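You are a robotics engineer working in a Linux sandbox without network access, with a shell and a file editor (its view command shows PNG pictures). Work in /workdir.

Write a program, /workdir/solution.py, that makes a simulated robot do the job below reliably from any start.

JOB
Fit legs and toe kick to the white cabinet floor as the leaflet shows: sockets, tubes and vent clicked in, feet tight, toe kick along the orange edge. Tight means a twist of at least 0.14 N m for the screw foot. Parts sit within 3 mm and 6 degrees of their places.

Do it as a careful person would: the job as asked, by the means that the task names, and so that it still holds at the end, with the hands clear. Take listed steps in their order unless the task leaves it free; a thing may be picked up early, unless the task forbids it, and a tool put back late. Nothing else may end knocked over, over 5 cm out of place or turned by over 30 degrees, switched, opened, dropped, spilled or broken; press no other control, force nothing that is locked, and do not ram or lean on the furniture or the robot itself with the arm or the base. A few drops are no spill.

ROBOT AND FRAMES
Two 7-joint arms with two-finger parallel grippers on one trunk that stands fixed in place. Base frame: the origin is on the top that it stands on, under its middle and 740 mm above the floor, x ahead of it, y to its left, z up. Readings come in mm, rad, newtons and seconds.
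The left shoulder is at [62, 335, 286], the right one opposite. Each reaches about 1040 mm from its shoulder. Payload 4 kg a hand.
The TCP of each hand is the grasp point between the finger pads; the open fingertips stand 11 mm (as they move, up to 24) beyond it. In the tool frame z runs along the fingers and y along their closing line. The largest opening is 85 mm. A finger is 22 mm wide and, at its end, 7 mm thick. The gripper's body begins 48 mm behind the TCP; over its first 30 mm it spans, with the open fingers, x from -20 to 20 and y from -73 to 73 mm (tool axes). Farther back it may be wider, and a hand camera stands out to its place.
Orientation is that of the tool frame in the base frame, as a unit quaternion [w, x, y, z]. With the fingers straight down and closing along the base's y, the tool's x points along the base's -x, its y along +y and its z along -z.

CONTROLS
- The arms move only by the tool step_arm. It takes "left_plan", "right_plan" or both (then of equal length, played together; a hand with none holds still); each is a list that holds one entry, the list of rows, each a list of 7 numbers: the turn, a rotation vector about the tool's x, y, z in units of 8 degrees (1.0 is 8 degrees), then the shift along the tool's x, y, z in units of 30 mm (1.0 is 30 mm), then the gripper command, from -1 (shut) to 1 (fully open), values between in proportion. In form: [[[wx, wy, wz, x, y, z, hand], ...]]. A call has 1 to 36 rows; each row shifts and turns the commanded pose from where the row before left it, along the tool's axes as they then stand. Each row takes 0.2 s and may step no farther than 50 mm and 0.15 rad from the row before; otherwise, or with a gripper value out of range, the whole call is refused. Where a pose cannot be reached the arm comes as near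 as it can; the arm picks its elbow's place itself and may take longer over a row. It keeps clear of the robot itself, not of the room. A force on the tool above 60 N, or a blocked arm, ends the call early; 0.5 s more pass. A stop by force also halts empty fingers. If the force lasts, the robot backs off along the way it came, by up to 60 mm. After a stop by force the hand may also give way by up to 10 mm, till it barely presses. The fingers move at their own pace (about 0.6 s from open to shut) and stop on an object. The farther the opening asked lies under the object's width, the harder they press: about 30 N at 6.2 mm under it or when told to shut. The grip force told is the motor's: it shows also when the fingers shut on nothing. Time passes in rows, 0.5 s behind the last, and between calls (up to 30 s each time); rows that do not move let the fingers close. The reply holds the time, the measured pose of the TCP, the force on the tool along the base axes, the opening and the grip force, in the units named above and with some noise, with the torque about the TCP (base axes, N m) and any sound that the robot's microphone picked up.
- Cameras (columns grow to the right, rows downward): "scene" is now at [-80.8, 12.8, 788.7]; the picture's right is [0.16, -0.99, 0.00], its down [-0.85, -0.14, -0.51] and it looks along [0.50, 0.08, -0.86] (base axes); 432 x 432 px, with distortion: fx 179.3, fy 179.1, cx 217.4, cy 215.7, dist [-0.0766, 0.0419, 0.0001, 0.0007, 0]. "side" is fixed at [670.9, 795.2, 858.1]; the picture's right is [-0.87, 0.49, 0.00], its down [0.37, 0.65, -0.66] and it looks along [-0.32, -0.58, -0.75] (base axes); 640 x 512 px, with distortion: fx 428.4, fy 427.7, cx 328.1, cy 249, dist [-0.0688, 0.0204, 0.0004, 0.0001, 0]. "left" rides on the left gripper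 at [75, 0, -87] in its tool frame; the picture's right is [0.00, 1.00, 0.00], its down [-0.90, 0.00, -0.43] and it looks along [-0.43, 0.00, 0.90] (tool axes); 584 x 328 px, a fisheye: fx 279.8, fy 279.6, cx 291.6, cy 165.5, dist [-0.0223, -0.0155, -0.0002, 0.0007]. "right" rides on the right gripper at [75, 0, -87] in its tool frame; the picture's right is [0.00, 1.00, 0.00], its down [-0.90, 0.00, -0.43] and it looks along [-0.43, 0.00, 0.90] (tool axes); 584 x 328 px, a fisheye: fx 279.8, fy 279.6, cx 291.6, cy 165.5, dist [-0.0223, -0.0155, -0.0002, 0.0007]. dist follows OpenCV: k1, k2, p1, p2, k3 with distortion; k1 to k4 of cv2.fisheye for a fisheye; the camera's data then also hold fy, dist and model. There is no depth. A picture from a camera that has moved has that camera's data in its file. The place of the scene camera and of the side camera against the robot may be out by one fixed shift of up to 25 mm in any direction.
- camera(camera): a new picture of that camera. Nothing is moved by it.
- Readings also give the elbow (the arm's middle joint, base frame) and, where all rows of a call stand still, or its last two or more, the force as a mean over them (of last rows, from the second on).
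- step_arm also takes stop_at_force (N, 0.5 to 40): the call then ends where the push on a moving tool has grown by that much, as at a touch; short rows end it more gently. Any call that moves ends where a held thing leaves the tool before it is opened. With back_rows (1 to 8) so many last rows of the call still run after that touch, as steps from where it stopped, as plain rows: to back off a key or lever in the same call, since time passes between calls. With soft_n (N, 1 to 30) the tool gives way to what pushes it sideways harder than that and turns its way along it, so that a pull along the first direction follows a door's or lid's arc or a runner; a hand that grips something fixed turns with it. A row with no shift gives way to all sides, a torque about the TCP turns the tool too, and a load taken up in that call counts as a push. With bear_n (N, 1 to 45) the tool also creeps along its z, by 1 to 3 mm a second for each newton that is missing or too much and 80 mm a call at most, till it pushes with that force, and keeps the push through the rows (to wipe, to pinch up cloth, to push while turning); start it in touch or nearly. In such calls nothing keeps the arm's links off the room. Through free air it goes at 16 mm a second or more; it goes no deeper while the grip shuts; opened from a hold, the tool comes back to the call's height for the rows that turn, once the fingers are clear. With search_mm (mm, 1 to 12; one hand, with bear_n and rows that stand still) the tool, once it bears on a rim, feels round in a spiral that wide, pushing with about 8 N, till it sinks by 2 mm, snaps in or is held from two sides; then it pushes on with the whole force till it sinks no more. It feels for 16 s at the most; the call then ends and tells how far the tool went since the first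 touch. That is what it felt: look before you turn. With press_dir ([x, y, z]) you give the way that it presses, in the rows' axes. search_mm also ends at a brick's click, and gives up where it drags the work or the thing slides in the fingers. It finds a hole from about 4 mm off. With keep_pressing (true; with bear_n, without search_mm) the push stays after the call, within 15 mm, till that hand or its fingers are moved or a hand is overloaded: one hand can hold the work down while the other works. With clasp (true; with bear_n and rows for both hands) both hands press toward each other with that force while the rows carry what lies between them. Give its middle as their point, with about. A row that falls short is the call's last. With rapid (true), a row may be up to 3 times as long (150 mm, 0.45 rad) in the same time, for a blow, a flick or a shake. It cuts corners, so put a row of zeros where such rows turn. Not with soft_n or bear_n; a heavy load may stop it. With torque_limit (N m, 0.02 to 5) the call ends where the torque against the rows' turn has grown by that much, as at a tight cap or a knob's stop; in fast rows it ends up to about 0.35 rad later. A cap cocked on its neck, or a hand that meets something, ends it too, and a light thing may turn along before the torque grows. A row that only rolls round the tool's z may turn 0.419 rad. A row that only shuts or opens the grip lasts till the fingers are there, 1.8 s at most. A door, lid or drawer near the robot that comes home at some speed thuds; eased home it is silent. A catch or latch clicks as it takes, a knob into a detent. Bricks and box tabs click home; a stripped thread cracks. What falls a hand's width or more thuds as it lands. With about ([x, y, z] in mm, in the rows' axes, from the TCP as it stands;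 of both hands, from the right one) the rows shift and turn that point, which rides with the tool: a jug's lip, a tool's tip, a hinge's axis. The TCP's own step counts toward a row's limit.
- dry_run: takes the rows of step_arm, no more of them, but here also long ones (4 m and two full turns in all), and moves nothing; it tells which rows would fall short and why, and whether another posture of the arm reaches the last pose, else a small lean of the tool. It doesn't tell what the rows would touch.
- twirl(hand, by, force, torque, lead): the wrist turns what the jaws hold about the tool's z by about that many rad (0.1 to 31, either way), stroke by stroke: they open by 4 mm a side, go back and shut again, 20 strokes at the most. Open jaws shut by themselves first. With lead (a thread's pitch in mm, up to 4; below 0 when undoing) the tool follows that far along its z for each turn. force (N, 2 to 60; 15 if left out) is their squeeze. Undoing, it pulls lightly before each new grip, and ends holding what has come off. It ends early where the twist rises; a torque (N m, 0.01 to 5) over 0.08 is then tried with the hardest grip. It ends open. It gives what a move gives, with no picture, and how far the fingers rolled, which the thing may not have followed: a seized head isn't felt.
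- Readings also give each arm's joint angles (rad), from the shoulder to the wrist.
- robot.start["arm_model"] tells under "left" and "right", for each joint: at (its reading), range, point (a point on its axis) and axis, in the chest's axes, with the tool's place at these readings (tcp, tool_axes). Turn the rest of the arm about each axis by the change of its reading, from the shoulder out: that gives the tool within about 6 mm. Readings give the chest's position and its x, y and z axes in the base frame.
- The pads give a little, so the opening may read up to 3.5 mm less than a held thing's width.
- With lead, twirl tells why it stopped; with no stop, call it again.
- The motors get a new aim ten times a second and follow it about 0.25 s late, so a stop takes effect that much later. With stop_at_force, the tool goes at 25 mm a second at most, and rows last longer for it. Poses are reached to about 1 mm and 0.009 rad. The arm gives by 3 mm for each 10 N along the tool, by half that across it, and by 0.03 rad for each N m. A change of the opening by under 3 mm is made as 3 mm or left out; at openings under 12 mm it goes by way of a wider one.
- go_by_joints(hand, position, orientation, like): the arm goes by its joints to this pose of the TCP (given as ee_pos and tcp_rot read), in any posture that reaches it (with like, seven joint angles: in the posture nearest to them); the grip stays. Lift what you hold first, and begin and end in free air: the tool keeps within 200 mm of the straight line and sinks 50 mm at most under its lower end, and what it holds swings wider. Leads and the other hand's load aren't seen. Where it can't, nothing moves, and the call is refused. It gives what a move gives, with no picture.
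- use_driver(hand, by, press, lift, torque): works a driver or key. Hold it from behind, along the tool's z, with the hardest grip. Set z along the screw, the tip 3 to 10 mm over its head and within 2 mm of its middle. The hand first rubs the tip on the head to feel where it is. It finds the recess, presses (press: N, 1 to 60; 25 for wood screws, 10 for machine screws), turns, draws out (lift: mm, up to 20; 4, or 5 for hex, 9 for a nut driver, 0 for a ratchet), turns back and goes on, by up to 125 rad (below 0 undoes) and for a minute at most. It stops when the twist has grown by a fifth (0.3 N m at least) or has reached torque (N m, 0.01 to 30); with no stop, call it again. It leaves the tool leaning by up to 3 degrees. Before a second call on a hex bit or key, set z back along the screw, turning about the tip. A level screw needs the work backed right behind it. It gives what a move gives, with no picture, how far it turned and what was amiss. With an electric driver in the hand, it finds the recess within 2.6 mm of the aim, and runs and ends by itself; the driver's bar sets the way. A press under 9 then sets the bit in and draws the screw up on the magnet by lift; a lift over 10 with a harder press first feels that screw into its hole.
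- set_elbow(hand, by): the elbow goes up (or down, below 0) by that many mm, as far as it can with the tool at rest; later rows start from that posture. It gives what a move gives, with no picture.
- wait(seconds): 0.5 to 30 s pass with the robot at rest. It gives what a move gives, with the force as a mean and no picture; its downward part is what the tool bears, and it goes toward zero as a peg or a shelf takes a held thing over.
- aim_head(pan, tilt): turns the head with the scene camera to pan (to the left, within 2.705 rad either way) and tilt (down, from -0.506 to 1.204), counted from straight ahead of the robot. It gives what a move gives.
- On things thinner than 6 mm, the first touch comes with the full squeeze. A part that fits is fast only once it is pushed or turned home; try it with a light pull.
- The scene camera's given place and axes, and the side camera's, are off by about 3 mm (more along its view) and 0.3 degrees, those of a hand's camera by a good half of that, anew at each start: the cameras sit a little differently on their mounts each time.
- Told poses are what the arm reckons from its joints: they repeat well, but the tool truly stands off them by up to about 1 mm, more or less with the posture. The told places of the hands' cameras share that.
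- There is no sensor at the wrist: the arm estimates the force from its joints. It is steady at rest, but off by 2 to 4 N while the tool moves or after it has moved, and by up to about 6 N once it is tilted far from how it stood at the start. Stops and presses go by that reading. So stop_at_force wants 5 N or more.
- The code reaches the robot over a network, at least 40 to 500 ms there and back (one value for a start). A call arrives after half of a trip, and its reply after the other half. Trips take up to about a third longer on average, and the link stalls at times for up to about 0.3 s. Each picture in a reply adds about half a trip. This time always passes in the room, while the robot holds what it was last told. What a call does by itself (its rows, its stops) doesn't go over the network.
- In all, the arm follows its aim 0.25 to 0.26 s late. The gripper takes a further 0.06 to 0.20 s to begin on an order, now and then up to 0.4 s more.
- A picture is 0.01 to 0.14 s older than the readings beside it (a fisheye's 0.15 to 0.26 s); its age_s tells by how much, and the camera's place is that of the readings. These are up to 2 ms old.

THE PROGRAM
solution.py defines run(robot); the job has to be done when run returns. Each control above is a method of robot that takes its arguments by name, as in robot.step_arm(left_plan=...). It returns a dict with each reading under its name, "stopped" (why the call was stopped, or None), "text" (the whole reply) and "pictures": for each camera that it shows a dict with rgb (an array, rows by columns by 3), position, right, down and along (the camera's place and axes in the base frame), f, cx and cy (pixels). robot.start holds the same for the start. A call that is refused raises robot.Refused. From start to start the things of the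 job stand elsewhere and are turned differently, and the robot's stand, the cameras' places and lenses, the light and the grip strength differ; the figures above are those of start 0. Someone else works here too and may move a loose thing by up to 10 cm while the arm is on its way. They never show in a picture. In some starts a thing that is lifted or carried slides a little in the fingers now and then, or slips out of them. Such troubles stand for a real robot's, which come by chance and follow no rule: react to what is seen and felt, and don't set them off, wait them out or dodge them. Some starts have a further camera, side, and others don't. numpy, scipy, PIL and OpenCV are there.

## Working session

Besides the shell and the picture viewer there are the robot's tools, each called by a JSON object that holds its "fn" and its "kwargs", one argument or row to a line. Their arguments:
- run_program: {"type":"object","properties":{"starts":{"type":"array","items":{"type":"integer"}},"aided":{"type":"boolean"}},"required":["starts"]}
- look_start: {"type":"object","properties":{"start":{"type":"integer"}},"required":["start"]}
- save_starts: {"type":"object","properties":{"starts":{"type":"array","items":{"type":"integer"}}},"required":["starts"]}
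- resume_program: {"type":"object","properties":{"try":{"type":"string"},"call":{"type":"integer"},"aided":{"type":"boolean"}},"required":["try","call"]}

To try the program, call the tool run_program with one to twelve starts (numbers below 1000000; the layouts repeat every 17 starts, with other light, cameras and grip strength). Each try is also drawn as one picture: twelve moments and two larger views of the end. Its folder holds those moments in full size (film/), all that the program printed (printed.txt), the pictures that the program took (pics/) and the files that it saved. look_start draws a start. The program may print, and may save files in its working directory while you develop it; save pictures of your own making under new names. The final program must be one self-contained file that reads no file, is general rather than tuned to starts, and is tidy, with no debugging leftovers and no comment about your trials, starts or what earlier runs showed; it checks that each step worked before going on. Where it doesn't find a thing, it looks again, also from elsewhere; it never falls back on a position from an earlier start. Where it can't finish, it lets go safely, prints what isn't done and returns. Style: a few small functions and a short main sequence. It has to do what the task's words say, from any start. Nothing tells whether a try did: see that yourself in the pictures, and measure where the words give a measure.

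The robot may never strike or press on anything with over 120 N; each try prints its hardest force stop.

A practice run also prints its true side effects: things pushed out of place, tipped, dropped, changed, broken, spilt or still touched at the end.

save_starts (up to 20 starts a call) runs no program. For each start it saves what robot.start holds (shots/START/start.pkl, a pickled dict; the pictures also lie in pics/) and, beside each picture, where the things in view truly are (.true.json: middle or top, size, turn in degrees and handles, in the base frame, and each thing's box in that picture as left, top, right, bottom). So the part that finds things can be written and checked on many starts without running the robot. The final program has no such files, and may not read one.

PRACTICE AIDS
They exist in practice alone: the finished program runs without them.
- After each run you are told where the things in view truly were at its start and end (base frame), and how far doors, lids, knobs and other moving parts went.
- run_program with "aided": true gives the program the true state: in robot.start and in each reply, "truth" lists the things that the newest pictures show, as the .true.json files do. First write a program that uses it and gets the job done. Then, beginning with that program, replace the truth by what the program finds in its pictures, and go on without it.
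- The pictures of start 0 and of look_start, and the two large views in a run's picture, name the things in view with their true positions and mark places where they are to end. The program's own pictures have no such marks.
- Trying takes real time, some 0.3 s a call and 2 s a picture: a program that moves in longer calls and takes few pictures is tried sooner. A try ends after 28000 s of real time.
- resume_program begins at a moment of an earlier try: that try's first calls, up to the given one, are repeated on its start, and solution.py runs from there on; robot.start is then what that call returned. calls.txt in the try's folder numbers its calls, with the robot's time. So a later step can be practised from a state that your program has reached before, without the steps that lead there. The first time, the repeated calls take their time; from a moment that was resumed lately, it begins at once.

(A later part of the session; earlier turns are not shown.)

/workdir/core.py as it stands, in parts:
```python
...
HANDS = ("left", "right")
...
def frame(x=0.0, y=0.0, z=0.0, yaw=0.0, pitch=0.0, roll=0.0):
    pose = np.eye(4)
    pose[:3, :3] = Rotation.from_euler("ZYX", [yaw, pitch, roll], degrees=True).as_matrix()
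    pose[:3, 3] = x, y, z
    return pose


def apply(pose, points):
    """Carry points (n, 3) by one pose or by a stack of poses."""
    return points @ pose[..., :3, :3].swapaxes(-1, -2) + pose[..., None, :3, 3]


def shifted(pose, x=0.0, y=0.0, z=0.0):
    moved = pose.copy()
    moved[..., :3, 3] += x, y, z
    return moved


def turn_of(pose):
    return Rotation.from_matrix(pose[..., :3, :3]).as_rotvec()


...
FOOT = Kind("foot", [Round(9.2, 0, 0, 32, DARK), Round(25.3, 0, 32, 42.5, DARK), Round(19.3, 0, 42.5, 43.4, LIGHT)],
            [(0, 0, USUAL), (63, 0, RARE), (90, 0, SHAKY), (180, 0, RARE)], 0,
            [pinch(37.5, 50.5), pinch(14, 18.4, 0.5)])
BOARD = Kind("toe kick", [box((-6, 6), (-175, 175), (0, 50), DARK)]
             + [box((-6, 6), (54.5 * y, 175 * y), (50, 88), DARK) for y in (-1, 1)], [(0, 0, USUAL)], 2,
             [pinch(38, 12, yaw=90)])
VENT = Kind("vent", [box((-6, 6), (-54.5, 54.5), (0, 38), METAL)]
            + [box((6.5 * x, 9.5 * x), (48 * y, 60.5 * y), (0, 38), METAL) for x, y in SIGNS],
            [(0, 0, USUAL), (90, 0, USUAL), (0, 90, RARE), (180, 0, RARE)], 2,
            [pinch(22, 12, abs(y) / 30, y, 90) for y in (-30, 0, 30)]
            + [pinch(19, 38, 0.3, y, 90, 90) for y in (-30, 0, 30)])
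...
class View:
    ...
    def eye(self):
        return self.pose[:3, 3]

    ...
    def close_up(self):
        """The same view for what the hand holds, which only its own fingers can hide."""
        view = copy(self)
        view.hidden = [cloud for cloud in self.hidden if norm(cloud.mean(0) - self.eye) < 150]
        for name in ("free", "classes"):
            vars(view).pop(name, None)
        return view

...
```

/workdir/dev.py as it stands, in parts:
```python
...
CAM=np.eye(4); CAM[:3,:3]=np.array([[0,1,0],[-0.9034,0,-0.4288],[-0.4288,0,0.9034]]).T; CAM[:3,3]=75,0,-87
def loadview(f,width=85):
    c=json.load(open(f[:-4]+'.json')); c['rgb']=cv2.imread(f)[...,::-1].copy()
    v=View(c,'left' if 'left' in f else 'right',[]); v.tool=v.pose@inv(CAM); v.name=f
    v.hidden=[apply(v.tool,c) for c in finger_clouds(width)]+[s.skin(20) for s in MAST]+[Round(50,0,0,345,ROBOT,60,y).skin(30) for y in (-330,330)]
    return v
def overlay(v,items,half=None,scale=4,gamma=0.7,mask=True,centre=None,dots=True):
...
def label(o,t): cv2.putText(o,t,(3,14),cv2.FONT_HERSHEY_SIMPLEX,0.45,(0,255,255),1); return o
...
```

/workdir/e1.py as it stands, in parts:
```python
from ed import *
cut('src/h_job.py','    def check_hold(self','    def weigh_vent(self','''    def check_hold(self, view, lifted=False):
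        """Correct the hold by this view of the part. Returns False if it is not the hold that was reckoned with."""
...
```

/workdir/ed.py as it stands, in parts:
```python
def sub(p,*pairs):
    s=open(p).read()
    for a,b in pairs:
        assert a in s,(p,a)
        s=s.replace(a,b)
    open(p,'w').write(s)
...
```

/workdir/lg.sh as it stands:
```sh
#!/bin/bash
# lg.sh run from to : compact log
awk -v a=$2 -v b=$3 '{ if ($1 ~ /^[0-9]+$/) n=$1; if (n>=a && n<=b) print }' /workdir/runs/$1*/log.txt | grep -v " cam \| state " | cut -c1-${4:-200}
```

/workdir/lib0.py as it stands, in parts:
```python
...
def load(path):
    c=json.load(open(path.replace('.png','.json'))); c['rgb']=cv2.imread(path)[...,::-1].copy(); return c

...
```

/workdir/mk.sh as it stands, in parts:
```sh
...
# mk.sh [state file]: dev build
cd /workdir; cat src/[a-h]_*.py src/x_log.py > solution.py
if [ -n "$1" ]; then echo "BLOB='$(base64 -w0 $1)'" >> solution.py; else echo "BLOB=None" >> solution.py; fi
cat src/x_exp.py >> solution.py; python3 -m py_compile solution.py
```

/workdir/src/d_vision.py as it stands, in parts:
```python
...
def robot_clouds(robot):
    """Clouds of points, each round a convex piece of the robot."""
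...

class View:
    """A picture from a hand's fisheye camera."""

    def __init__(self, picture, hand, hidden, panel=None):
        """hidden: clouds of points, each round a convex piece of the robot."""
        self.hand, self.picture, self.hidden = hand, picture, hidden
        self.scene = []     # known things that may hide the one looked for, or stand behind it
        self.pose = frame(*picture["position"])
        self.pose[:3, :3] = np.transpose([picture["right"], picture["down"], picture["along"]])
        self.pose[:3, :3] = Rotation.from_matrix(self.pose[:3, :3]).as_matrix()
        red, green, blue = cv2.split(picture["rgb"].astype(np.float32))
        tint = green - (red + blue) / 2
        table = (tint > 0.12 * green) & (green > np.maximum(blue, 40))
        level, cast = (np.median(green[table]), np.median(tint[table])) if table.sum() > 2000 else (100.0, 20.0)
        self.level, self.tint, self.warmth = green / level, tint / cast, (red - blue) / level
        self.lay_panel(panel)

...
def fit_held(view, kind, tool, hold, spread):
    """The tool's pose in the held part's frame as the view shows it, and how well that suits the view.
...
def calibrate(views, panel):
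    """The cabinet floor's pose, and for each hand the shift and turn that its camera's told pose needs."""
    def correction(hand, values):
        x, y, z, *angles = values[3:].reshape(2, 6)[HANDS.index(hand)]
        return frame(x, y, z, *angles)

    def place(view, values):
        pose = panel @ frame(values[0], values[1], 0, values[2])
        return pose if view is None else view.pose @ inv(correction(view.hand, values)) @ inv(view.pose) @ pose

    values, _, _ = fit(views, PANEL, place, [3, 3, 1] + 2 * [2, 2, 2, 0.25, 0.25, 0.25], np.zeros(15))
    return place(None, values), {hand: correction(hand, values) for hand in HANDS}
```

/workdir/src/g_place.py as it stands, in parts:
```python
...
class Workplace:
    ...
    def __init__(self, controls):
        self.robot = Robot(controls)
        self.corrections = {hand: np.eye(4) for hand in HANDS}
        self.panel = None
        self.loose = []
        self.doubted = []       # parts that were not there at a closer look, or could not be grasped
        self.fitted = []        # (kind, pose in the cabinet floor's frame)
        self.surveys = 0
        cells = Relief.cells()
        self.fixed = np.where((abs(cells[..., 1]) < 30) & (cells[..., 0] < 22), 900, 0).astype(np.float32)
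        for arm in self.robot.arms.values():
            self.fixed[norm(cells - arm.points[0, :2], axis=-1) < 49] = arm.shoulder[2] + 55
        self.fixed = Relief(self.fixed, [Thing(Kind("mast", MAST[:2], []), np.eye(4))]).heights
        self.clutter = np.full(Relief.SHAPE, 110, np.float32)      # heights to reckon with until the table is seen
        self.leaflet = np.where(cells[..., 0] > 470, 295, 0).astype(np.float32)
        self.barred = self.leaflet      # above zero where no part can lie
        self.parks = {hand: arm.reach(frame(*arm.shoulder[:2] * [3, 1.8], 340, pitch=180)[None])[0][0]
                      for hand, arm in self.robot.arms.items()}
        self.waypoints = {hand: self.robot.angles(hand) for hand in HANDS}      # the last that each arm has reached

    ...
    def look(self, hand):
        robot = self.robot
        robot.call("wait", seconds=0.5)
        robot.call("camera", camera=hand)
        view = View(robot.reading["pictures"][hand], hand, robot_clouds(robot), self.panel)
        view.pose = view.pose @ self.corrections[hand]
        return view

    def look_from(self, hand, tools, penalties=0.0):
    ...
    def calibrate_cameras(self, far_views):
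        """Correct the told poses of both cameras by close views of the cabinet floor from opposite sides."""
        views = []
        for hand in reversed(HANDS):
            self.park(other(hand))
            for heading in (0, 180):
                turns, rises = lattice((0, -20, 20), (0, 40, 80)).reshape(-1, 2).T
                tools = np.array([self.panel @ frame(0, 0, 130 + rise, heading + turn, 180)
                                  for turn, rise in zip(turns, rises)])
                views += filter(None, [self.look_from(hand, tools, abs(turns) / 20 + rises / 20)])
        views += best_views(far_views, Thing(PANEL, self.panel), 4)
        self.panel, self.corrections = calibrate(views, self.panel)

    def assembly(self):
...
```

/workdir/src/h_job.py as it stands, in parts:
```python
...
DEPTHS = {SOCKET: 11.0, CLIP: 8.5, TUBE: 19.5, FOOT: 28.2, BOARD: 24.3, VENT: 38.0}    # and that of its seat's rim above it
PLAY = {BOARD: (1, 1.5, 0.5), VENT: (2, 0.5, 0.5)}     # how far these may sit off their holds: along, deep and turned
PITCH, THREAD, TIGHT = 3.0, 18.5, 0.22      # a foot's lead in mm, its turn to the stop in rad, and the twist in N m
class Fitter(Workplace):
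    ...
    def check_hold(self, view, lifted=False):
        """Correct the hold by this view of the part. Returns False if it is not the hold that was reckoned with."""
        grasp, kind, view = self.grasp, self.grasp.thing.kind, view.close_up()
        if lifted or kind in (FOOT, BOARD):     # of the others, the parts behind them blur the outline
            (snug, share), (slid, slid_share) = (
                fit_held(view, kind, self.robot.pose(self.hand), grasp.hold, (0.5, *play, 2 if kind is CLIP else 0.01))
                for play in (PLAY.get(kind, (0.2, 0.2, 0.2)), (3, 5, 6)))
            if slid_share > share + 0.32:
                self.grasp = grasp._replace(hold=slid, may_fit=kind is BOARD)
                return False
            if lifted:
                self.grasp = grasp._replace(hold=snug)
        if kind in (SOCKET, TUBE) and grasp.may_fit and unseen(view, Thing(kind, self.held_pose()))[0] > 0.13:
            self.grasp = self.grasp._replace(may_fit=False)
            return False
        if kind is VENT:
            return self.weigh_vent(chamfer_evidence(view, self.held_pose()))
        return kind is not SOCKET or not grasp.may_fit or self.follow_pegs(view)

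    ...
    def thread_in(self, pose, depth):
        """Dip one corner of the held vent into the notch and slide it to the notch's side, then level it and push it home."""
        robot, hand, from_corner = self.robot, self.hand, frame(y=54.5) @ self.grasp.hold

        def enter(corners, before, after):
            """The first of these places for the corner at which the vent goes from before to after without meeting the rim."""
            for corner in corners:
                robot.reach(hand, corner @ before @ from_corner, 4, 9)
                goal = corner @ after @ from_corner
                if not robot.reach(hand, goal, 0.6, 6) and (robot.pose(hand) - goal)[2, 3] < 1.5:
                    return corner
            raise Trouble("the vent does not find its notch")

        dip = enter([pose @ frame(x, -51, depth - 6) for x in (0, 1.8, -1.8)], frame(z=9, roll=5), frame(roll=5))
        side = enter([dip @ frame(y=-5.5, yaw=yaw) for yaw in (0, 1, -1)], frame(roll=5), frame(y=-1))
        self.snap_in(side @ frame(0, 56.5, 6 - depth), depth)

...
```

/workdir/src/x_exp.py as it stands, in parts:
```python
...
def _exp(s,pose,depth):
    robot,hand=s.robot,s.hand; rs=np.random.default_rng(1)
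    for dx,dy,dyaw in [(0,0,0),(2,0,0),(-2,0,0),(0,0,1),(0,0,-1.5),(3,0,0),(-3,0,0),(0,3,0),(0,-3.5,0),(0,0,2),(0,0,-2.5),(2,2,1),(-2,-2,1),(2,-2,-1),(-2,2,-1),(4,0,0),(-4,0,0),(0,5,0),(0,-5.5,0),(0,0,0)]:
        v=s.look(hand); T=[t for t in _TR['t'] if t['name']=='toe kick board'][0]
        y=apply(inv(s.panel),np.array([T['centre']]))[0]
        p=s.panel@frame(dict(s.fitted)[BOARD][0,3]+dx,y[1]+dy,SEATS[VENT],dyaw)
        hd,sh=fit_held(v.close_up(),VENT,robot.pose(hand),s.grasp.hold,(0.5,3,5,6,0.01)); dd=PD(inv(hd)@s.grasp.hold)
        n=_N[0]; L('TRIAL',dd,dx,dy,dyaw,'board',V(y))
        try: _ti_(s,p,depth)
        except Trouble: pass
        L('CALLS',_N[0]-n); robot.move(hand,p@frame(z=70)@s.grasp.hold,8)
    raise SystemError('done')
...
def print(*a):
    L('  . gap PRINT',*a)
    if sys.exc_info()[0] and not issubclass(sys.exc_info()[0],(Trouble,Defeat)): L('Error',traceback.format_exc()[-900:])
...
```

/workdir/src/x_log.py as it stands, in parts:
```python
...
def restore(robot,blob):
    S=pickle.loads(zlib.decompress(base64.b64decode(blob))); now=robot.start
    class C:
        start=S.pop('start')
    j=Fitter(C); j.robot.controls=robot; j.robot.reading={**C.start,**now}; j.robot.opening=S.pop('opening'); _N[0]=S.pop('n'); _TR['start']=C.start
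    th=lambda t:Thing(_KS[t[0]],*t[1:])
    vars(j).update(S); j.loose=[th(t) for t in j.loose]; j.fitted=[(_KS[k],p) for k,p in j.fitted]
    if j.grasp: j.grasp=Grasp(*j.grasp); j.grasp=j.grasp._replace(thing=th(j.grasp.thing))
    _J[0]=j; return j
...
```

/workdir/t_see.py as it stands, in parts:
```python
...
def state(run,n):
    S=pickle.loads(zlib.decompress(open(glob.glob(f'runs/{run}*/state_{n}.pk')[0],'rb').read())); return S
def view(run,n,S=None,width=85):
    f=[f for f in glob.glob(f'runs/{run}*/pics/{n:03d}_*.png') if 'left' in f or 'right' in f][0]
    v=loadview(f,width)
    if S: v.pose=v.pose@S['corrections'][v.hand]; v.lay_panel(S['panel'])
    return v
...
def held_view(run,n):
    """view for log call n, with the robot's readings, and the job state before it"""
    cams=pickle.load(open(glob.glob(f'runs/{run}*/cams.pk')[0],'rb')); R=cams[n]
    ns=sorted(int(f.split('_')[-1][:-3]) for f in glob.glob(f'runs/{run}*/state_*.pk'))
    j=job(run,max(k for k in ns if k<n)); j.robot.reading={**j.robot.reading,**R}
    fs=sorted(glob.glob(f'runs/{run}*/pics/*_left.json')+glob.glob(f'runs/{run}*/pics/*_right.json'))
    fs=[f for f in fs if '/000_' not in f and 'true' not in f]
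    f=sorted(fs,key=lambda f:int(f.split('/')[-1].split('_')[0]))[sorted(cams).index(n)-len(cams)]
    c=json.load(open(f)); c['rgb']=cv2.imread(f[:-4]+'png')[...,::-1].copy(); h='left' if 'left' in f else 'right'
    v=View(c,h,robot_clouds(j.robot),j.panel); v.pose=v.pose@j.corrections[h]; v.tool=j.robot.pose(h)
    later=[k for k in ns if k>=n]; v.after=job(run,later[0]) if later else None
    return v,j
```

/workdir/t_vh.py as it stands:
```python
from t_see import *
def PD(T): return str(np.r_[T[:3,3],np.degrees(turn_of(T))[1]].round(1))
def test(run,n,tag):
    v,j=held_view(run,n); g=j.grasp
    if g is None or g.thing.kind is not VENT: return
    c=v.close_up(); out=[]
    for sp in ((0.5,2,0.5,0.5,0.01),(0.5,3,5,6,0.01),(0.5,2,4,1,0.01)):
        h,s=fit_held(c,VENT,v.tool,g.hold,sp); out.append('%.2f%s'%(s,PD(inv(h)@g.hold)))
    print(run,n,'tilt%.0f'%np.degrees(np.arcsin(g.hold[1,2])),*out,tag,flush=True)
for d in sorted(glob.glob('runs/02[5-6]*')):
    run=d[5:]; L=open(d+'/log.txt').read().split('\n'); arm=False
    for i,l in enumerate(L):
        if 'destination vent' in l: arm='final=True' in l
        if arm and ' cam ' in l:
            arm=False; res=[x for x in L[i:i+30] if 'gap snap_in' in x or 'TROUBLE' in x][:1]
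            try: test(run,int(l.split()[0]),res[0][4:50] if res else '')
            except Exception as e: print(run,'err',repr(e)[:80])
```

```bash
cd /workdir && cat > t_x.py <<'E'
from t_see import *
ims=[]
for run,n in (('026_start91',590),('026_start91',594),('026_start11',609),('026_start11',615)):
    v,j=held_view(run,n); g=(v.after if n in (590,609) else j).grasp
    pose=v.tool@inv(g.hold); print(n,(inv(v.tool)@v.pose)[:3,3],np.degrees(turn_of(inv(CAM)@inv(v.tool)@v.pose)), (inv(v.tool)@pose)[:3,3], v.picture.get('age_s'))
    ims.append(label(overlay(v.close_up(),[(VENT,pose)],half=110,scale=2.2,centre=(292,140)),f'{run} {n}'))
cv2.imwrite('v/a.png',np.hstack(ims))
E
python3 t_x.py; ./lg.sh 026_start91 586 600 170
```

```text
590 [ 76.35  -0.38 -88.98] [-0.26  0.05 -0.21] [ 0.74 -0.89 36.73] 0.202
594 [ 77.01   1.74 -88.43] [-0.13  0.1  -0.26] [ 0.74 -0.89 36.73] 0.214
609 [ 74.29   1.46 -88.72] [-0.15  0.18 -0.18] [-10.2    0.43  34.35] 0.173
615 [ 74.99   0.1  -88.17] [-0.18  0.15 -0.14] [-10.2    0.43  34.35] 0.189
586 1731 step l (322.3,23.4,54.7) F(-0,-1,2) w22.1 stop=12 
587 1732 step l (322.1,23.4,54.8) F(-1,-1,2) w12.2  
588 1735 step l (322.9,23.3,124.9) F(-0,-1,-2) w12.2  
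  . fit_held 0.89 d(0.3,-0.9,-0.1)(-0.0,-0.4,0.0) vent(322.7,24.6,106.8) yaw-45.1 up1.00 
  . fit_held 0.90 d(0.4,-0.9,-0.0)(-0.0,-0.6,0.0) vent(322.6,24.6,106.7) yaw-45.1 up1.00 
  . chamfer_evidence 0.5 
  . destination vent(224.6,18.5,90.7) yaw178.1 up1.00 final=True q(1.1,0.3,0.0,2.0,-0.0,0.9,0.5) 
591 1738 go_b l (323.4,24.2,174.5) F(-1,-1,-2) w12.2  
592 1745 go_b l (224.0,19.4,178.4) F(-1,-0,1) w12.2  
  . chamfer_evidence 0.5 
  . fit_resting 0.49 d(-0.4,0.9,-0.0) cabinet floor(322.3,22.2,9.0) yaw-2.0 up1.00 T(-0.7,0.2,0.0) y-92.0 t0 
  . fit_resting 0.48 d(-0.4,0.9,-0.0) cabinet floor(322.2,22.2,9.0) yaw-2.0 up1.00 T(-0.8,0.2,0.0) y-92.0 t0 
595 1750 step l (223.3,20.5,154.8) F(-1,-1,-0) w12.2 stop=9 
596 1752 step l (222.9,19.8,149.0) F(-1,0,-0) w12.2 stop=9 stopp:row 5 (left): F
  !! TROUBLE the vent does not find its notch
  . gap PRINT Trying again: the vent does not find its notch.
597 1754 step l (222.7,21.0,191.4) F(-1,0,-3) w12.2  
598 1761 go_b l (261.7,25.2,225.8) F(-2,-1,-3) w12.2  
  . fit_resting 0.39 d(0.4,-0.8,0.0) cabinet floor(322.7,21.4,9.0) yaw-2.4 up1.00 T(-0.3,-0.6,0.0) y-92.0 t0 
  . fit_resting 0.38 d(0.4,-0.8,0.0) cabinet floor(322.7,21.4,9.0) yaw-2.4 up1.00 T(-0.3,-0.6,0.0) y-92.0 t0 
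  . measure_board gap measured (-97.9,-5.6,21.7)  clip(-68.4,124.7,32.0) y0 t0  clip(-68.6,-126.5,32.0) y0 t0 board(-96.8,-6.4,66.0) y0 t0 [10s]
  . destination vent(322.7,21.4,37.0) yaw90.0 up1.00 final=False q(0.9,0.5,-0.0,1.9,-0.0,0.8,2.3) [4s]
```

View /workdir/v/a.png

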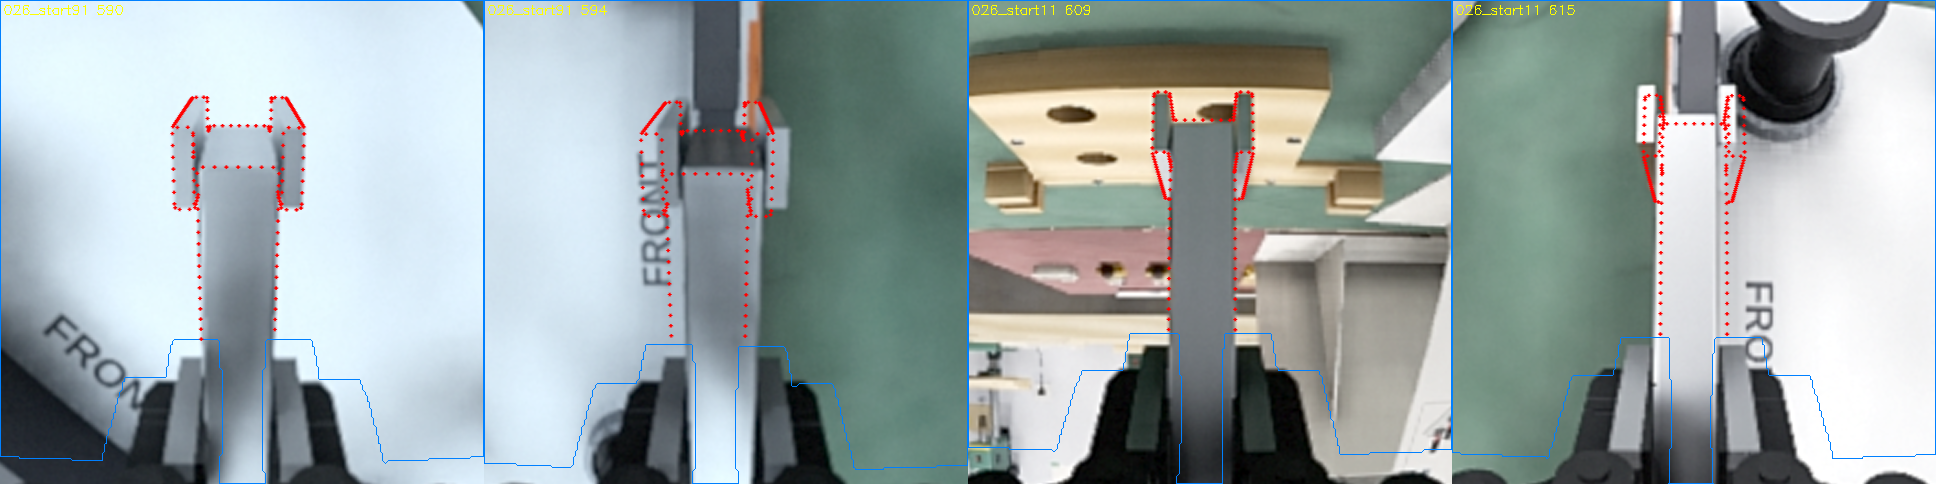

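```bash
cd /workdir && cat > t_co.py <<'E'
from t_see import *
for run in ('026_start91','026_start11','026_start16','026_start14'):
    cams=pickle.load(open(f'runs/{run}/cams.pk','rb'))
    fs=[f for f in glob.glob(f'runs/{run}/pics/*_left.json')+glob.glob(f'runs/{run}/pics/*_right.json') if '/000_' not in f and 'true' not in f]
    fs=sorted(fs,key=lambda f:int(f.split('/')[-1].split('_')[0]))
    S=state(run,sorted(int(f.split('_')[-1][:-3]) for f in glob.glob(f'runs/{run}/state_*.pk'))[0])
    for hand in HANDS:
        A=[];b=[];Ar=[];br=[]
        for n,f in zip(sorted(cams),fs):
            if hand not in f: continue
            c=json.load(open(f)); R=cams[n]; T=frame(*R[hand+'_ee_pos']); T[:3,:3]=Rotation.from_quat(np.roll(R[hand+'_tcp_rot'],-1)).as_matrix()
            A.append(np.hstack([T[:3,:3],np.eye(3)])); b.append(np.array(c['position'])-T[:3,3])
            C=Rotation.from_matrix(np.transpose([c['right'],c['down'],c['along']])).as_matrix()
            br.append(np.degrees(Rotation.from_matrix(C@(T[:3,:3]@CAM[:3,:3]).T).as_rotvec()))
        A=np.vstack(A);b=np.concatenate(b);br=np.concatenate(br)
        x=np.linalg.lstsq(A,b,rcond=None)[0]; x0=np.linalg.lstsq(A[:,:3],b,rcond=None)[0]
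        y=np.linalg.lstsq(A,br,rcond=None)[0]; y0=np.linalg.lstsq(A[:,:3],br,rcond=None)[0]
        print(run,hand,len(b)//3,'pos',x,'res %.2f (tool only %.2f)'%((A@x-b).std(),(A[:,:3]@x0-b).std()),'rot',y,'res %.3f (%.3f)'%((A@y-br).std(),(A[:,:3]@y0-br).std()))
        K=S['corrections'][hand]; print('    corr in tool',CAM[:3,:3]@K[:3,3],CAM[:3,:3]@np.degrees(turn_of(K)))
print(c.keys())
E
python3 t_co.py
```

```text
026_start91 left 76 pos [ 75.08  -0.02 -87.32  -1.09   0.16   0.24] res 0.17 (tool only 0.60) rot [ 0.   -0.1   0.   -0.06  0.03 -0.08] res 0.042 (0.059)
    corr in tool [ 2.11  0.59 -1.13] [ 0.06 -0.1  -0.36]
026_start91 right 49 pos [ 75.08  -0.01 -87.33  -0.39   0.01  -0.08] res 0.15 (tool only 0.22) rot [-0.01 -0.1  -0.03 -0.05  0.02 -0.11] res 0.044 (0.055)
    corr in tool [ 0.3  -0.1  -2.29] [ 0.14 -0.18  0.  ]
026_start11 left 65 pos [ 75.07  -0.03 -87.22  -0.72   0.64   0.32] res 0.17 (tool only 0.56) rot [ 0.   -0.09 -0.01 -0.07 -0.02  0.07] res 0.044 (0.059)
    corr in tool [-0.8   0.96 -0.86] [-0.04 -0.06 -0.16]
026_start11 right 66 pos [ 75.05   0.01 -87.28  -0.3    0.2    0.05] res 0.18 (tool only 0.27) rot [-0.01 -0.09 -0.   -0.06 -0.02  0.09] res 0.047 (0.062)
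    corr in tool [ 0.48  0.58 -0.11] [-0.31  0.13  0.24]
026_start16 left 43 pos [ 75.02   0.02 -87.29  -1.01   0.     0.26] res 0.16 (tool only 0.52) rot [-0.01 -0.09  0.03 -0.05 -0.05  0.01] res 0.038 (0.047)
    corr in tool [-0.04  0.26  0.79] [-0.22  0.05 -0.  ]
026_start16 right 57 pos [ 75.1    0.01 -87.23  -0.4   -0.04   0.03] res 0.18 (tool only 0.26) rot [-0.   -0.09  0.01 -0.06 -0.05  0.01] res 0.047 (0.055)
    corr in tool [-0.09 -1.28 -0.04] [-0.09 -0.3  -0.13]
026_start14 left 69 pos [ 75.09   0.02 -87.29   0.8    0.27   0.21] res 0.17 (tool only 0.37) rot [-0.   -0.09  0.01 -0.03  0.09 -0.03] res 0.046 (0.068)
    corr in tool [-0.65  0.92  2.76] [-0.07 -0.27  0.06]
026_start14 right 49 pos [ 75.07   0.   -87.27   0.22   0.13   0.02] res 0.17 (tool only 0.19) rot [ 0.   -0.09 -0.   -0.02  0.07 -0.03] res 0.048 (0.062)
    corr in tool [-0.7   2.32  1.31] [-0.11  0.01  0.  ]
dict_keys(['position', 'right', 'down', 'along', 'f', 'cx', 'cy', 'fy', 'dist', 'model', 'age_s'])
```

```bash
cd /workdir && cat > t_co2.py <<'E'
from t_see import *
X=[];Y=[];K=[]
for d in sorted(glob.glob('runs/026*')):
    run=d[5:]; cams=pickle.load(open(f'{d}/cams.pk','rb'))
    fs=[f for f in glob.glob(f'{d}/pics/*_left.json')+glob.glob(f'{d}/pics/*_right.json') if '/000_' not in f and 'true' not in f]
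    fs=dict(zip(sorted(cams),sorted(fs,key=lambda f:int(f.split('/')[-1].split('_')[0])))); last=None
    for l in open(d+'/log.txt'):
        if ' cam ' in l: last=l.split()
        if 'hover' in l: kind=l.split()[2].split('(')[0]
        if re.search('gap (snap_in|screw_in)',l) and ('clicks 1' in l or 'screw' in l) and int(last[0]) in fs:
            n,hand=int(last[0]),last[2]; c=json.load(open(fs[n])); R=cams[n]; T=frame(*R[hand+'_ee_pos']); T[:3,:3]=Rotation.from_quat(np.roll(R[hand+'_tcp_rot'],-1)).as_matrix()
            e=np.array(c['position'])-apply(T,np.array([[75.07,0,-87.28]]))[0]
            X.append(e[:2]); Y.append([float(x) for x in re.findall(r'\(([-\d.,]+)\)',l)[0].split(',')][:2]); K.append(kind)
X,Y,K=map(np.array,(X,Y,K))
for k in set(K):
    m=(K==k)&(abs(Y).max(1)<3.5); print(k,m.sum(),'rms gap',np.sqrt((Y[m]**2).mean(0)),'rms gap+e',np.sqrt(((Y+X)[m]**2).mean(0)),'rms e',np.sqrt((X[m]**2).mean(0)),'slope',(X[m]*Y[m]).sum(0)/(X[m]**2).sum(0))
print(R[hand+'_tcp_rot'],R[hand+'_ee_pos'],c['right'],c['position'])
E
python3 t_co2.py
```

```text
foot 47 rms gap [1.33 1.25] rms gap+e [1.3  1.22] rms e [0.42 0.37] slope [-0.72 -0.8 ]
tube 47 rms gap [0.78 0.99] rms gap+e [0.68 0.94] rms e [0.46 0.49] slope [-0.85 -0.71]
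vent 11 rms gap [0.52 1.49] rms gap+e [0.52 1.52] rms e [0.51 0.33] slope [-0.49 -0.12]
socket 45 rms gap [0.88 0.64] rms gap+e [1.05 0.94] rms e [0.62 0.59] slope [-0.07  0.18]
[0.0, -0.692, 0.722, 0.0] [224.9, 19.8, 178.5] [-0.999, 0.0438, 0.0002] [220.6, -55.0, 266.1]
```

```bash
cd /workdir && ./lg.sh 026_start11 476 542 170 | grep -v "go_b" ; cat > t_x.py <<'E'
from t_see import *
ims=[]
cams=sorted(pickle.load(open('runs/026_start11/cams.pk','rb')))
i=cams.index(526)
for n in cams[i-2:i+1]:
    run='026_start11'; v,j=held_view(run,n); g=j.grasp or v.after.grasp
    pose=v.tool@inv(g.hold) if n>cams[i-2] else [t for t in j.loose if t.kind is VENT][0].pose
    ims.append(label(overlay(v.close_up(),[(VENT,pose)],half=130,scale=2.2,centre=(292,140)),f'{run} {n}'))
cv2.imwrite('v/a.png',np.hstack(ims))
E
python3 t_x.py
```

```text
  . fit_resting 0.39 d(-0.2,0.4,0.0) cabinet floor(321.6,120.1,9.0) yaw-1.1 up1.00 T(-1.4,0.1,0.0) y-92.0 t0 
  . fit_resting 0.39 d(-0.2,0.4,0.0) cabinet floor(321.6,120.1,9.0) yaw-1.1 up1.00 T(-1.4,0.1,0.0) y-92.0 t0 
  . measure_board gap measured (-98.4,0.0,21.7)  clip(-68.7,-125.5,32.0) y0 t0  clip(-71.4,124.6,32.0) y1 t0 board(-99.0,-1.5,66.0) y1 t0 [10s]
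  . choose 7.0 left vent(494.7,231.7,9.5) yaw7.3 up0.00 fit=DRAG[-30.  60.] w0 toolz(0.00,0.00,-1.00) hold(-34,0,19) [11s]
479 1520 step l (180.1,603.0,340.0) F(-2,-0,1) w10.0  
  . fit_resting 0.79 d(-1.4,1.6,0.0) vent(493.3,233.4,9.5) yaw7.3 up0.00 
483 1531 step l (493.5,233.7,39.8) F(-1,1,2) w10.0 stop=6 stopp:row 26 (left): F
484 1538 step l (465.0,290.8,40.0) F(1,-2,7) w10.0 bear=7 
485 1539 step l (465.0,290.8,40.0) F(1,-2,7) w10.0  
486 1541 step l (462.5,293.0,107.1) F(-1,-1,1) w10.0  
  . gap after toe kick(223.2,122.0,65.7) yaw-1.1 up1.00 T(-0.8,0.0,-0.3) y89.0 t0
  . choose 5.8 left vent(463.3,293.4,9.5) yaw7.3 up0.00 fit=False w38 toolz(0.06,-0.50,-0.87) hold(-16,39,19) [4s]
489 1548 step l (462.5,292.9,106.7) F(-1,-1,1) w48.0  
  . fit_resting 0.88 d(1.6,-3.1,0.0) vent(464.9,290.6,9.5) yaw8.4 up0.00 
494 1558 step l (458.5,329.9,25.9) F(-2,-0,0) w48.0 stop=12 
495 1559 step l (458.6,329.7,25.8) F(-2,-0,1) w37.9  
496 1562 step l (458.3,330.9,96.0) F(-2,1,0) w37.9  
  . fit_held 0.78 d(0.4,0.5,-0.2)(0.0,-0.0,0.0) vent(463.7,291.2,80.2) yaw-116.9 up-0.00 
  . fit_held 0.76 d(0.8,0.6,-0.5)(-0.0,-0.4,0.0) vent(463.7,291.2,80.3) yaw176.2 up-0.00 
  . chamfer_evidence 0.1 
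  . destination vent(620.0,-76.0,60.5) yaw-0.0 up0.00 final=False q(1.0,0.8,-0.0,1.7,1.7,0.8,0.8) [4s]
  . chamfer_evidence -0.1 
504 1584 step l (604.1,-76.6,115.2) F(-2,-3,2) w37.9 stop=8 
505 1587 step l (604.3,-77.0,104.3) F(-2,-1,2) w37.9 stop=6 stopp:row 8 (left): F
506 1588 step l (604.3,-77.0,104.2) F(-2,-1,2) w48.0  
507 1590 step l (604.3,-76.4,173.9) F(-1,-2,2) w48.0  
  . gap after toe kick(223.2,122.0,65.7) yaw-1.1 up1.00 T(-0.8,0.0,-0.3) y89.0 t0
  . choose 1.9 right vent(620.0,-76.0,60.5) yaw-0.0 up0.00 fit=True w12 toolz(-0.00,0.97,-0.26) hold(0,4,36) 
513 1602 step r (181.0,-604.1,339.5) F(-0,-0,-1) w22.3  
  . fit_resting 0.76 d(-0.9,0.5,-0.0) vent(619.1,-75.5,60.5) yaw0.0 up0.00 
518 1613 step r (618.4,-93.6,64.3) F(-4,-1,-2) w22.3 stop=12 
519 1615 step r (618.5,-93.7,64.4) F(-3,-2,-1) w12.0  
520 1618 step r (618.4,-92.9,134.8) F(-3,-1,-4) w12.0  
  . fit_held 0.24 d(1.8,-1.1,0.3)(-0.0,-0.1,-0.0) vent(617.2,-74.0,132.1) yaw0.0 up0.00 
  . fit_held 0.21 d(5.9,-0.7,-1.8)(-0.0,-6.8,-0.0) vent(617.7,-75.6,134.4) yaw0.0 up0.12 
  . chamfer_evidence 0.3 
  . destination vent(223.2,122.0,90.7) yaw-1.1 up1.00 final=True q(1.3,0.7,-0.0,1.3,0.1,1.4,0.3) 
  . chamfer_evidence 0.5 
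  . fit_resting 0.70 d(0.3,-0.8,0.0) cabinet floor(321.9,119.3,9.0) yaw-1.3 up1.00 T(-1.1,-0.7,0.0) y-92.0 t0 
  . fit_resting 0.70 d(0.3,-0.8,0.0) cabinet floor(321.9,119.3,9.0) yaw-1.3 up1.00 T(-1.1,-0.7,0.0) y-92.0 t0 
527 1634 step r (224.1,124.9,159.5) F(-1,1,5) w12.0 stop=9 
528 1636 step r (224.6,125.0,148.0) F(-0,4,5) w12.0 stop=9 
529 1638 step r (225.0,118.5,145.5) F(-1,3,3) w12.0  
530 1639 step r (224.1,120.7,139.5) F(-1,0,3) w12.0  
  . hover vent(223.0,118.4,120.6) yaw-1.1 up1.00
531 1643 step r (224.1,122.3,120.2) F(-1,0,-1) w12.0 stop=9 stopp:row 15 (right): F
532 1645 step r (224.5,122.7,120.0) F(-2,-0,13) w12.0 bear=12 
533 1647 step r (224.6,123.4,120.0) F(-3,-3,22) w12.0 bear=22 
534 1650 step r (224.6,124.3,117.5) F(-2,-4,30) w12.0 bear=32 
535 1651 step r (224.7,124.2,117.7) F(0,2,-2) w18.0  
536 1652 step r (224.7,124.3,117.8) F(0,2,-1) w12.0  
537 1655 step r (224.7,125.3,117.2) F(-2,-2,23) w12.0 bear=22 
538 1657 step r (225.1,128.2,103.1) F(-1,-3,30) w12.0 bear=36 
  !! TROUBLE the vent did not click
  . gap snap_in (0.4,5.4,31.5) clicks 0
  . gap PRINT Trying again: the vent did not click.
539 1661 step r (224.9,124.6,163.8) F(-1,-1,-3) w12.0  
  . fit_resting 0.33 d(0.3,0.4,0.0) cabinet floor(322.2,119.7,9.0) yaw-1.3 up1.00 T(-0.8,-0.3,0.0) y-92.0 t0 
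  . fit_resting 0.32 d(0.3,0.4,0.0) cabinet floor(322.2,119.7,9.0) yaw-1.3 up1.00 T(-0.8,-0.3,0.0) y-92.0 t0 
  . measure_board gap measured (-98.7,-9.6,21.7)  clip(-67.6,-126.4,32.0) y0 t0  clip(-71.4,124.6,32.0) y1 t0 board(-97.7,-10.4,66.0) y1 t0 [14s]
  . destination vent(620.0,-76.0,60.5) yaw-0.0 up0.00 final=False q(-0.1,1.1,0.0,1.4,-1.3,1.4,2.5) [4s]
```

View /workdir/v/a.png

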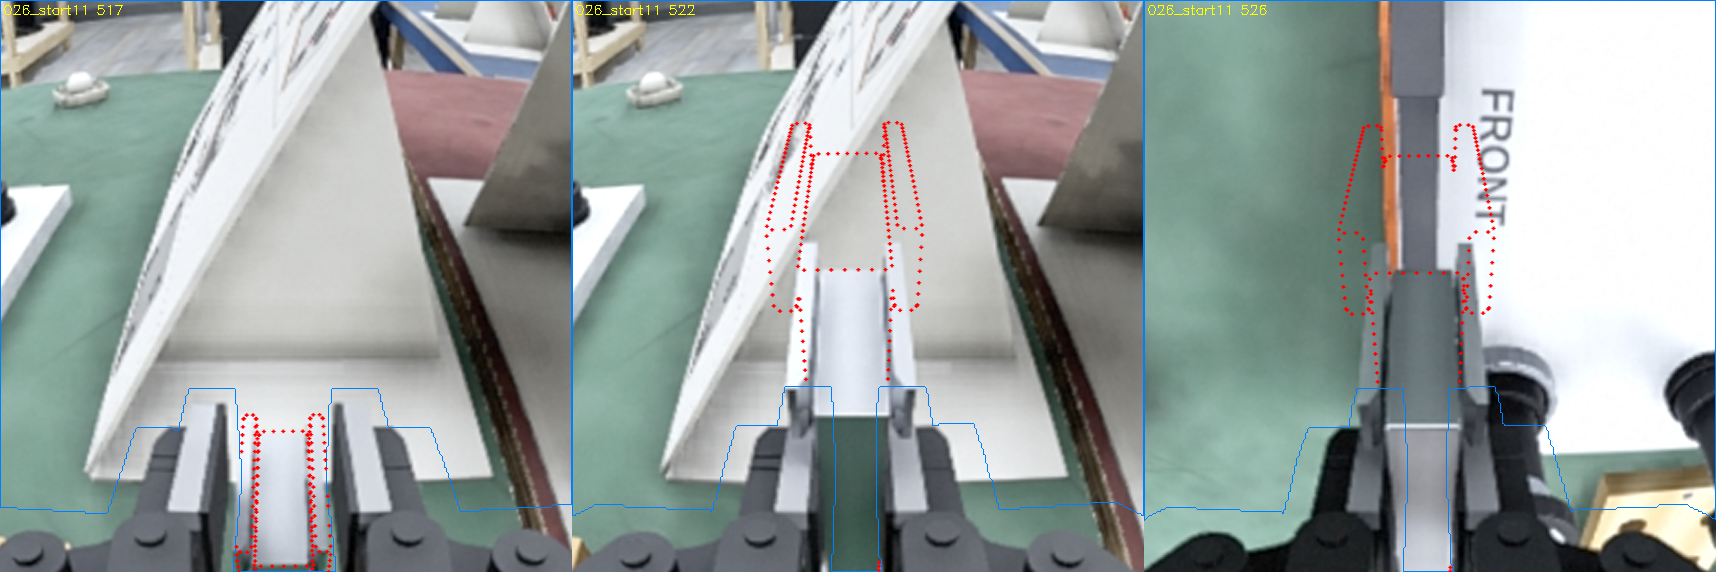

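```bash
cd /workdir && python3 - <<'E'
from ed import *
sub('src/g_place.py',
("        self.corrections = {hand: np.eye(4) for hand in HANDS}\n","        self.mounts = {}        # for each hand, its camera's pose in the tool frame\n"),
('''        view = View(robot.reading["pictures"][hand], hand, robot_clouds(robot), self.panel)
        view.pose = view.pose @ self.corrections[hand]
        return view
''','''        picture, tool = robot.reading["pictures"][hand], robot.pose(hand)
        mount = self.mounts.setdefault(hand, inv(tool) @ told_pose(picture))
        return View(picture, hand, tool @ mount, robot_clouds(robot), self.panel)
'''),
('''        self.panel, self.corrections = calibrate(views, self.panel)
''','''        self.panel, corrections = calibrate(views, self.panel)
        self.mounts = {hand: mount @ corrections[hand] for hand, mount in self.mounts.items()}
'''),
('"""Correct the told poses of both cameras by close','"""Correct the mounts of both cameras by close'))
sub('src/d_vision.py',
('''class View:
''','''def told_pose(picture):
    pose = frame(*picture["position"])
    pose[:3, :3] = Rotation.from_matrix(np.transpose([picture["right"], picture["down"], picture["along"]])).as_matrix()
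    return pose


class View:
'''),
('def __init__(self, picture, hand, hidden, panel=None):','def __init__(self, picture, hand, pose, hidden, panel):'),
('''        self.hand, self.picture, self.hidden = hand, picture, hidden
''','''        self.picture, self.hand, self.pose, self.hidden = picture, hand, pose, hidden
'''),
('''        self.pose = frame(*picture["position"])
        self.pose[:3, :3] = np.transpose([picture["right"], picture["down"], picture["along"]])
        self.pose[:3, :3] = Rotation.from_matrix(self.pose[:3, :3]).as_matrix()
''',''),
("that its camera's told pose needs","that its camera's pose needs"))
sub('src/h_job.py',
("VENT: (2, 0.5, 0.5)}","VENT: (2, 3, 0.7)}"),
("if lifted or kind in (FOOT, BOARD):     #","if lifted or kind in (FOOT, BOARD, VENT):     #"),
("            if slid_share > share + 0.32:","            if slid_share > share + 0.32 or kind is VENT and grasp.may_fit and share < 0.35:"),
("            if lifted:\n","            if lifted or kind is VENT:\n"),
("frame(x, -51, depth - 6)","frame(x, -51.5, depth - 6)"),("frame(y=-5.5, yaw=yaw)","frame(y=-5, yaw=yaw)"))
sub('dev.py',("View(c,'left' if 'left' in f else 'right',[])","View(c,'left' if 'left' in f else 'right',told_pose(c),[],None)"))
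conv='''    if 'corrections' in S:
        M=np.eye(4); M[:3,:3]=Rotation.from_matrix(np.array([[0,1,0],[-0.9034,0,-0.4288],[-0.4288,0,0.9034]]).T).as_matrix(); M=shifted(frame(pitch=-0.09)@M,75.07,0,-87.28)
        S['mounts']={h:M@c for h,c in S.pop('corrections').items()}
'''
sub('t_see.py',("'rb').read())); return S","'rb').read()))\n"+conv+"    return S"),
("v=View(c,h,robot_clouds(j.robot),j.panel); v.pose=v.pose@j.corrections[h];","v=View(c,h,j.robot.pose(h)@j.mounts[h],robot_clouds(j.robot),j.panel);"))
sub('src/x_log.py',("now=robot.start\n","now=robot.start\n"+conv))
sub('src/x_exp.py',("hd,sh=fit_held(v.close_up(),VENT,robot.pose(hand),s.grasp.hold,(0.5,3,5,6,0.01)); dd=PD(inv(hd)@s.grasp.hold)","h0=s.grasp.hold; ok=s.check_hold(v); dd=PD(inv(s.grasp.hold)@h0)+str(ok)"))
E
./mk.sh runs/026_start11/state_609.pk; python3 t_vh.py | grep 026_ | cut -c1-130
```

```text
026_start11 526 tilt-15 0.27[ 0.2  0.4  0.  -0.1] 0.28[-0.6  0.4  1.4 -0.9] 0.27[-0.1  0.4  0.6 -0.4]  TROUBLE the vent did not cl
026_start11 615 tilt30 0.50[ 1.4 -0.7  0.8 -0.4] 0.78[-0.8 -0.7  7.8  2.8] 0.77[ 0.6 -0.7  5.4  0.1]  TROUBLE the vent did not cli
026_start11 655 tilt15 0.55[-0.4  0.9  0.5 -0.1] 0.77[-0.9  0.6  4.8 -1.4] 0.70[-1.1  0.6  6.3  1.1] gap snap_in (0.7,-0.5,2.8) cl
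026_start14 521 tilt30 0.73[-0.5  0.1 -0.   0.1] 0.70[-1.6  0.1  1.   2.3] 0.74[-0.7  0.1  0.1  0.4]  TROUBLE the vent did not cli
026_start14 559 tilt0 0.67[ 0.3 -0.3  0.2 -0.1] 0.67[ 0.2 -0.3  0.3 -0.1] 0.67[ 0.2 -0.3  0.3 -0.1] gap snap_in (0.9,0.8,-0.2) cli
026_start15 451 tilt0 0.81[ 0.4  0.3  0.4 -0.1] 0.78[ 0.4  0.3  0.7 -0.2] 0.78[ 0.4  0.3  0.7 -0.2] gap snap_in (0.0,-1.1,0.1) cli
026_start16 485 tilt0 0.78[-0.   0.9  0.4  0. ] 0.79[-0.1  0.9  0.6 -0. ] 0.79[-0.1  0.9  0.6 -0. ] gap snap_in (0.6,-1.3,0.0) cli
026_start34 613 tilt30 0.83[-0.7  0.1  0.2  0.1] 0.83[-2.4  0.1  2.7  3.2] 0.84[-1.2  0.1  1.3  0.6] gap snap_in (0.4,1.9,-0.2) cl
026_start38 599 tilt-30 0.78[ 0.4 -0.2 -0.   0.1] 0.79[ 0.3 -0.2 -0.1  0.3] 0.78[ 0.4 -0.2 -0.1  0.1] gap snap_in (0.2,2.7,-1.9) c
026_start43 621 tilt-15 0.67[-0.2 -0.3  0.1  0.1] 0.68[-0.2 -0.3  0.2  0.1] 0.68[-0.2 -0.3  0.2  0.1] gap snap_in (0.5,2.5,-0.3) c
026_start46 408 tilt-0 0.74[ 0.5 -0.3  0.1  0. ] 0.74[ 0.5 -0.3  0.2  0. ] 0.74[ 0.5 -0.3  0.2  0. ]  TROUBLE the vent does not fi
026_start46 434 tilt0 0.87[ 0.6  0.1 -0.1 -0.2] 0.87[ 0.6  0.1 -0.1 -0.2] 0.87[ 0.6  0.1 -0.2 -0.2]  TROUBLE the vent does not fin
026_start46 460 tilt-0 0.77[0.5 0.1 0.2 0.2] 0.79[0.5 0.1 0.2 0.2] 0.78[0.5 0.1 0.2 0.2]  TROUBLE the vent did not click
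026_start46 541 tilt30 0.58[ 0.4  0.4 -0.1 -0. ] 0.60[ 0.5  0.4 -0.2 -0.1] 0.60[ 0.5  0.4 -0.2 -0.1]  TROUBLE the vent did not cli
026_start46 579 tilt-0 0.74[ 0.5 -0.1  0.  -0.1] 0.74[ 0.5 -0.1  0.  -0.2] 0.74[ 0.5 -0.1  0.  -0.2] gap snap_in (-0.3,1.1,-0.2) c
026_start64 460 tilt-30 0.80[0.1 0.2 0.2 0. ] 0.82[-0.4  0.2  1.4  0.7] 0.82[-0.2  0.2  1.2  0.3] gap snap_in (0.0,1.2,-0.1) click
026_start8 516 tilt-30 0.61[0.4 0.2 0.4 0. ] 0.62[ 0.2  0.3  0.8 -0. ] 0.62[ 0.2  0.3  0.8 -0. ] gap snap_in (0.3,0.9,0.6) clicks 
026_start91 555 tilt15 0.71[1.  0.1 0.3 0.4] 0.75[0.8 0.  0.9 0.7] 0.74[0.8 0.  1.  0.5]  TROUBLE the vent did not click
026_start91 594 tilt0 0.80[0.9 1.  0.5 0.2] 0.81[0.9 1.  0.7 0.2] 0.81[0.9 1.  0.7 0.2]  TROUBLE the vent does not find its notch
026_start91 622 tilt0 0.82[-1.1 -0.4  0.2  0. ] 0.82[-1.1 -0.4  0.3  0. ] 0.82[-1.1 -0.4  0.3  0. ] gap snap_in (0.8,-0.4,-0.1) cl
```

{"fn": "resume_program", "kwargs": {
  "try": "026_start11",
  "call": 608,
  "aided": true
}}

```text
start 11: the program ran to its end; ended at 2228 s after 203 calls; force stops 0; side effects: none; picture: runs/032_start11/film.png
truly, at the start (base frame, mm): cabinet floor middle [324.0, 120.0, 9.0], turned -90.0 degrees; toe kick clip middle [427.0, 355.0, 14.0], turned -93.0 degrees; toe kick clip middle [546.0, 509.0, 14.0], turned -36.0 degrees; toe kick board middle [515.0, -170.0, 50.0], turned -90.0 degrees; leg socket middle [126.0, 490.0, 19.0], turned 73.0 degrees; leg tube middle [296.0, -254.0, 15.0], turned -26.0 degrees; screw foot middle [80.0, -186.0, 22.0], turned 5.0 degrees; leg socket middle [227.0, 382.0, 19.0], turned -144.0 degrees; leg tube middle [438.0, -308.0, 15.0], turned 36.0 degrees; screw foot middle [685.0, -108.0, 22.0],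 turned 8.0 degrees; leg socket middle [136.0, 206.0, 19.0], turned 148.0 degrees; leg tube middle [157.0, -359.0, 15.0], turned -97.0 degrees; screw foot middle [591.0, -162.0, 22.0], turned 128.0 degrees; leg socket middle [336.0, 406.0, 19.0], turned -17.0 degrees; leg tube middle [128.0, -48.0, 15.0], turned -91.0 degrees; screw foot middle [346.0, -355.0, 22.0], turned 146.0 degrees
truly, at the end (base frame, mm): cabinet floor middle [323.0, 120.0, 9.0], turned -92.0 degrees; toe kick clip middle [249.0, -4.0, 32.0], turned -91.0 degrees; toe kick clip middle [257.0, 248.0, 32.0], turned -92.0 degrees; toe kick board middle [224.0, 124.0, 66.0], turned 88.0 degrees; screw foot middle [269.0, 247.0, 93.0], turned -11.0 degrees; leg tube middle [268.0, 247.0, 62.0], turned -107.0 degrees; screw foot middle [386.0, 243.0, 93.0], turned 83.0 degrees; leg socket middle [379.0, -6.0, 26.0], turned 88.0 degrees; leg tube middle [386.0, 243.0, 62.0], turned -107.0 degrees; screw foot middle [379.0, -7.0, 93.0], turned 146.0 degrees; leg socket middle [386.0, 244.0, 26.0], turned -2.0 degrees; leg tube middle [379.0, -6.0, 62.0], turned 73.0 degrees; screw foot middle [261.0, -3.0, 93.0], turned -96.0 degrees; air vent middle [619.0, -76.0, 19.0], turned 180.0 degrees; table football ball middle [359.0, 604.0, 22.0], turned 122.0 degrees; odds dish middle [359.0, 604.0, 9.0], turned -58.0 degrees
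```

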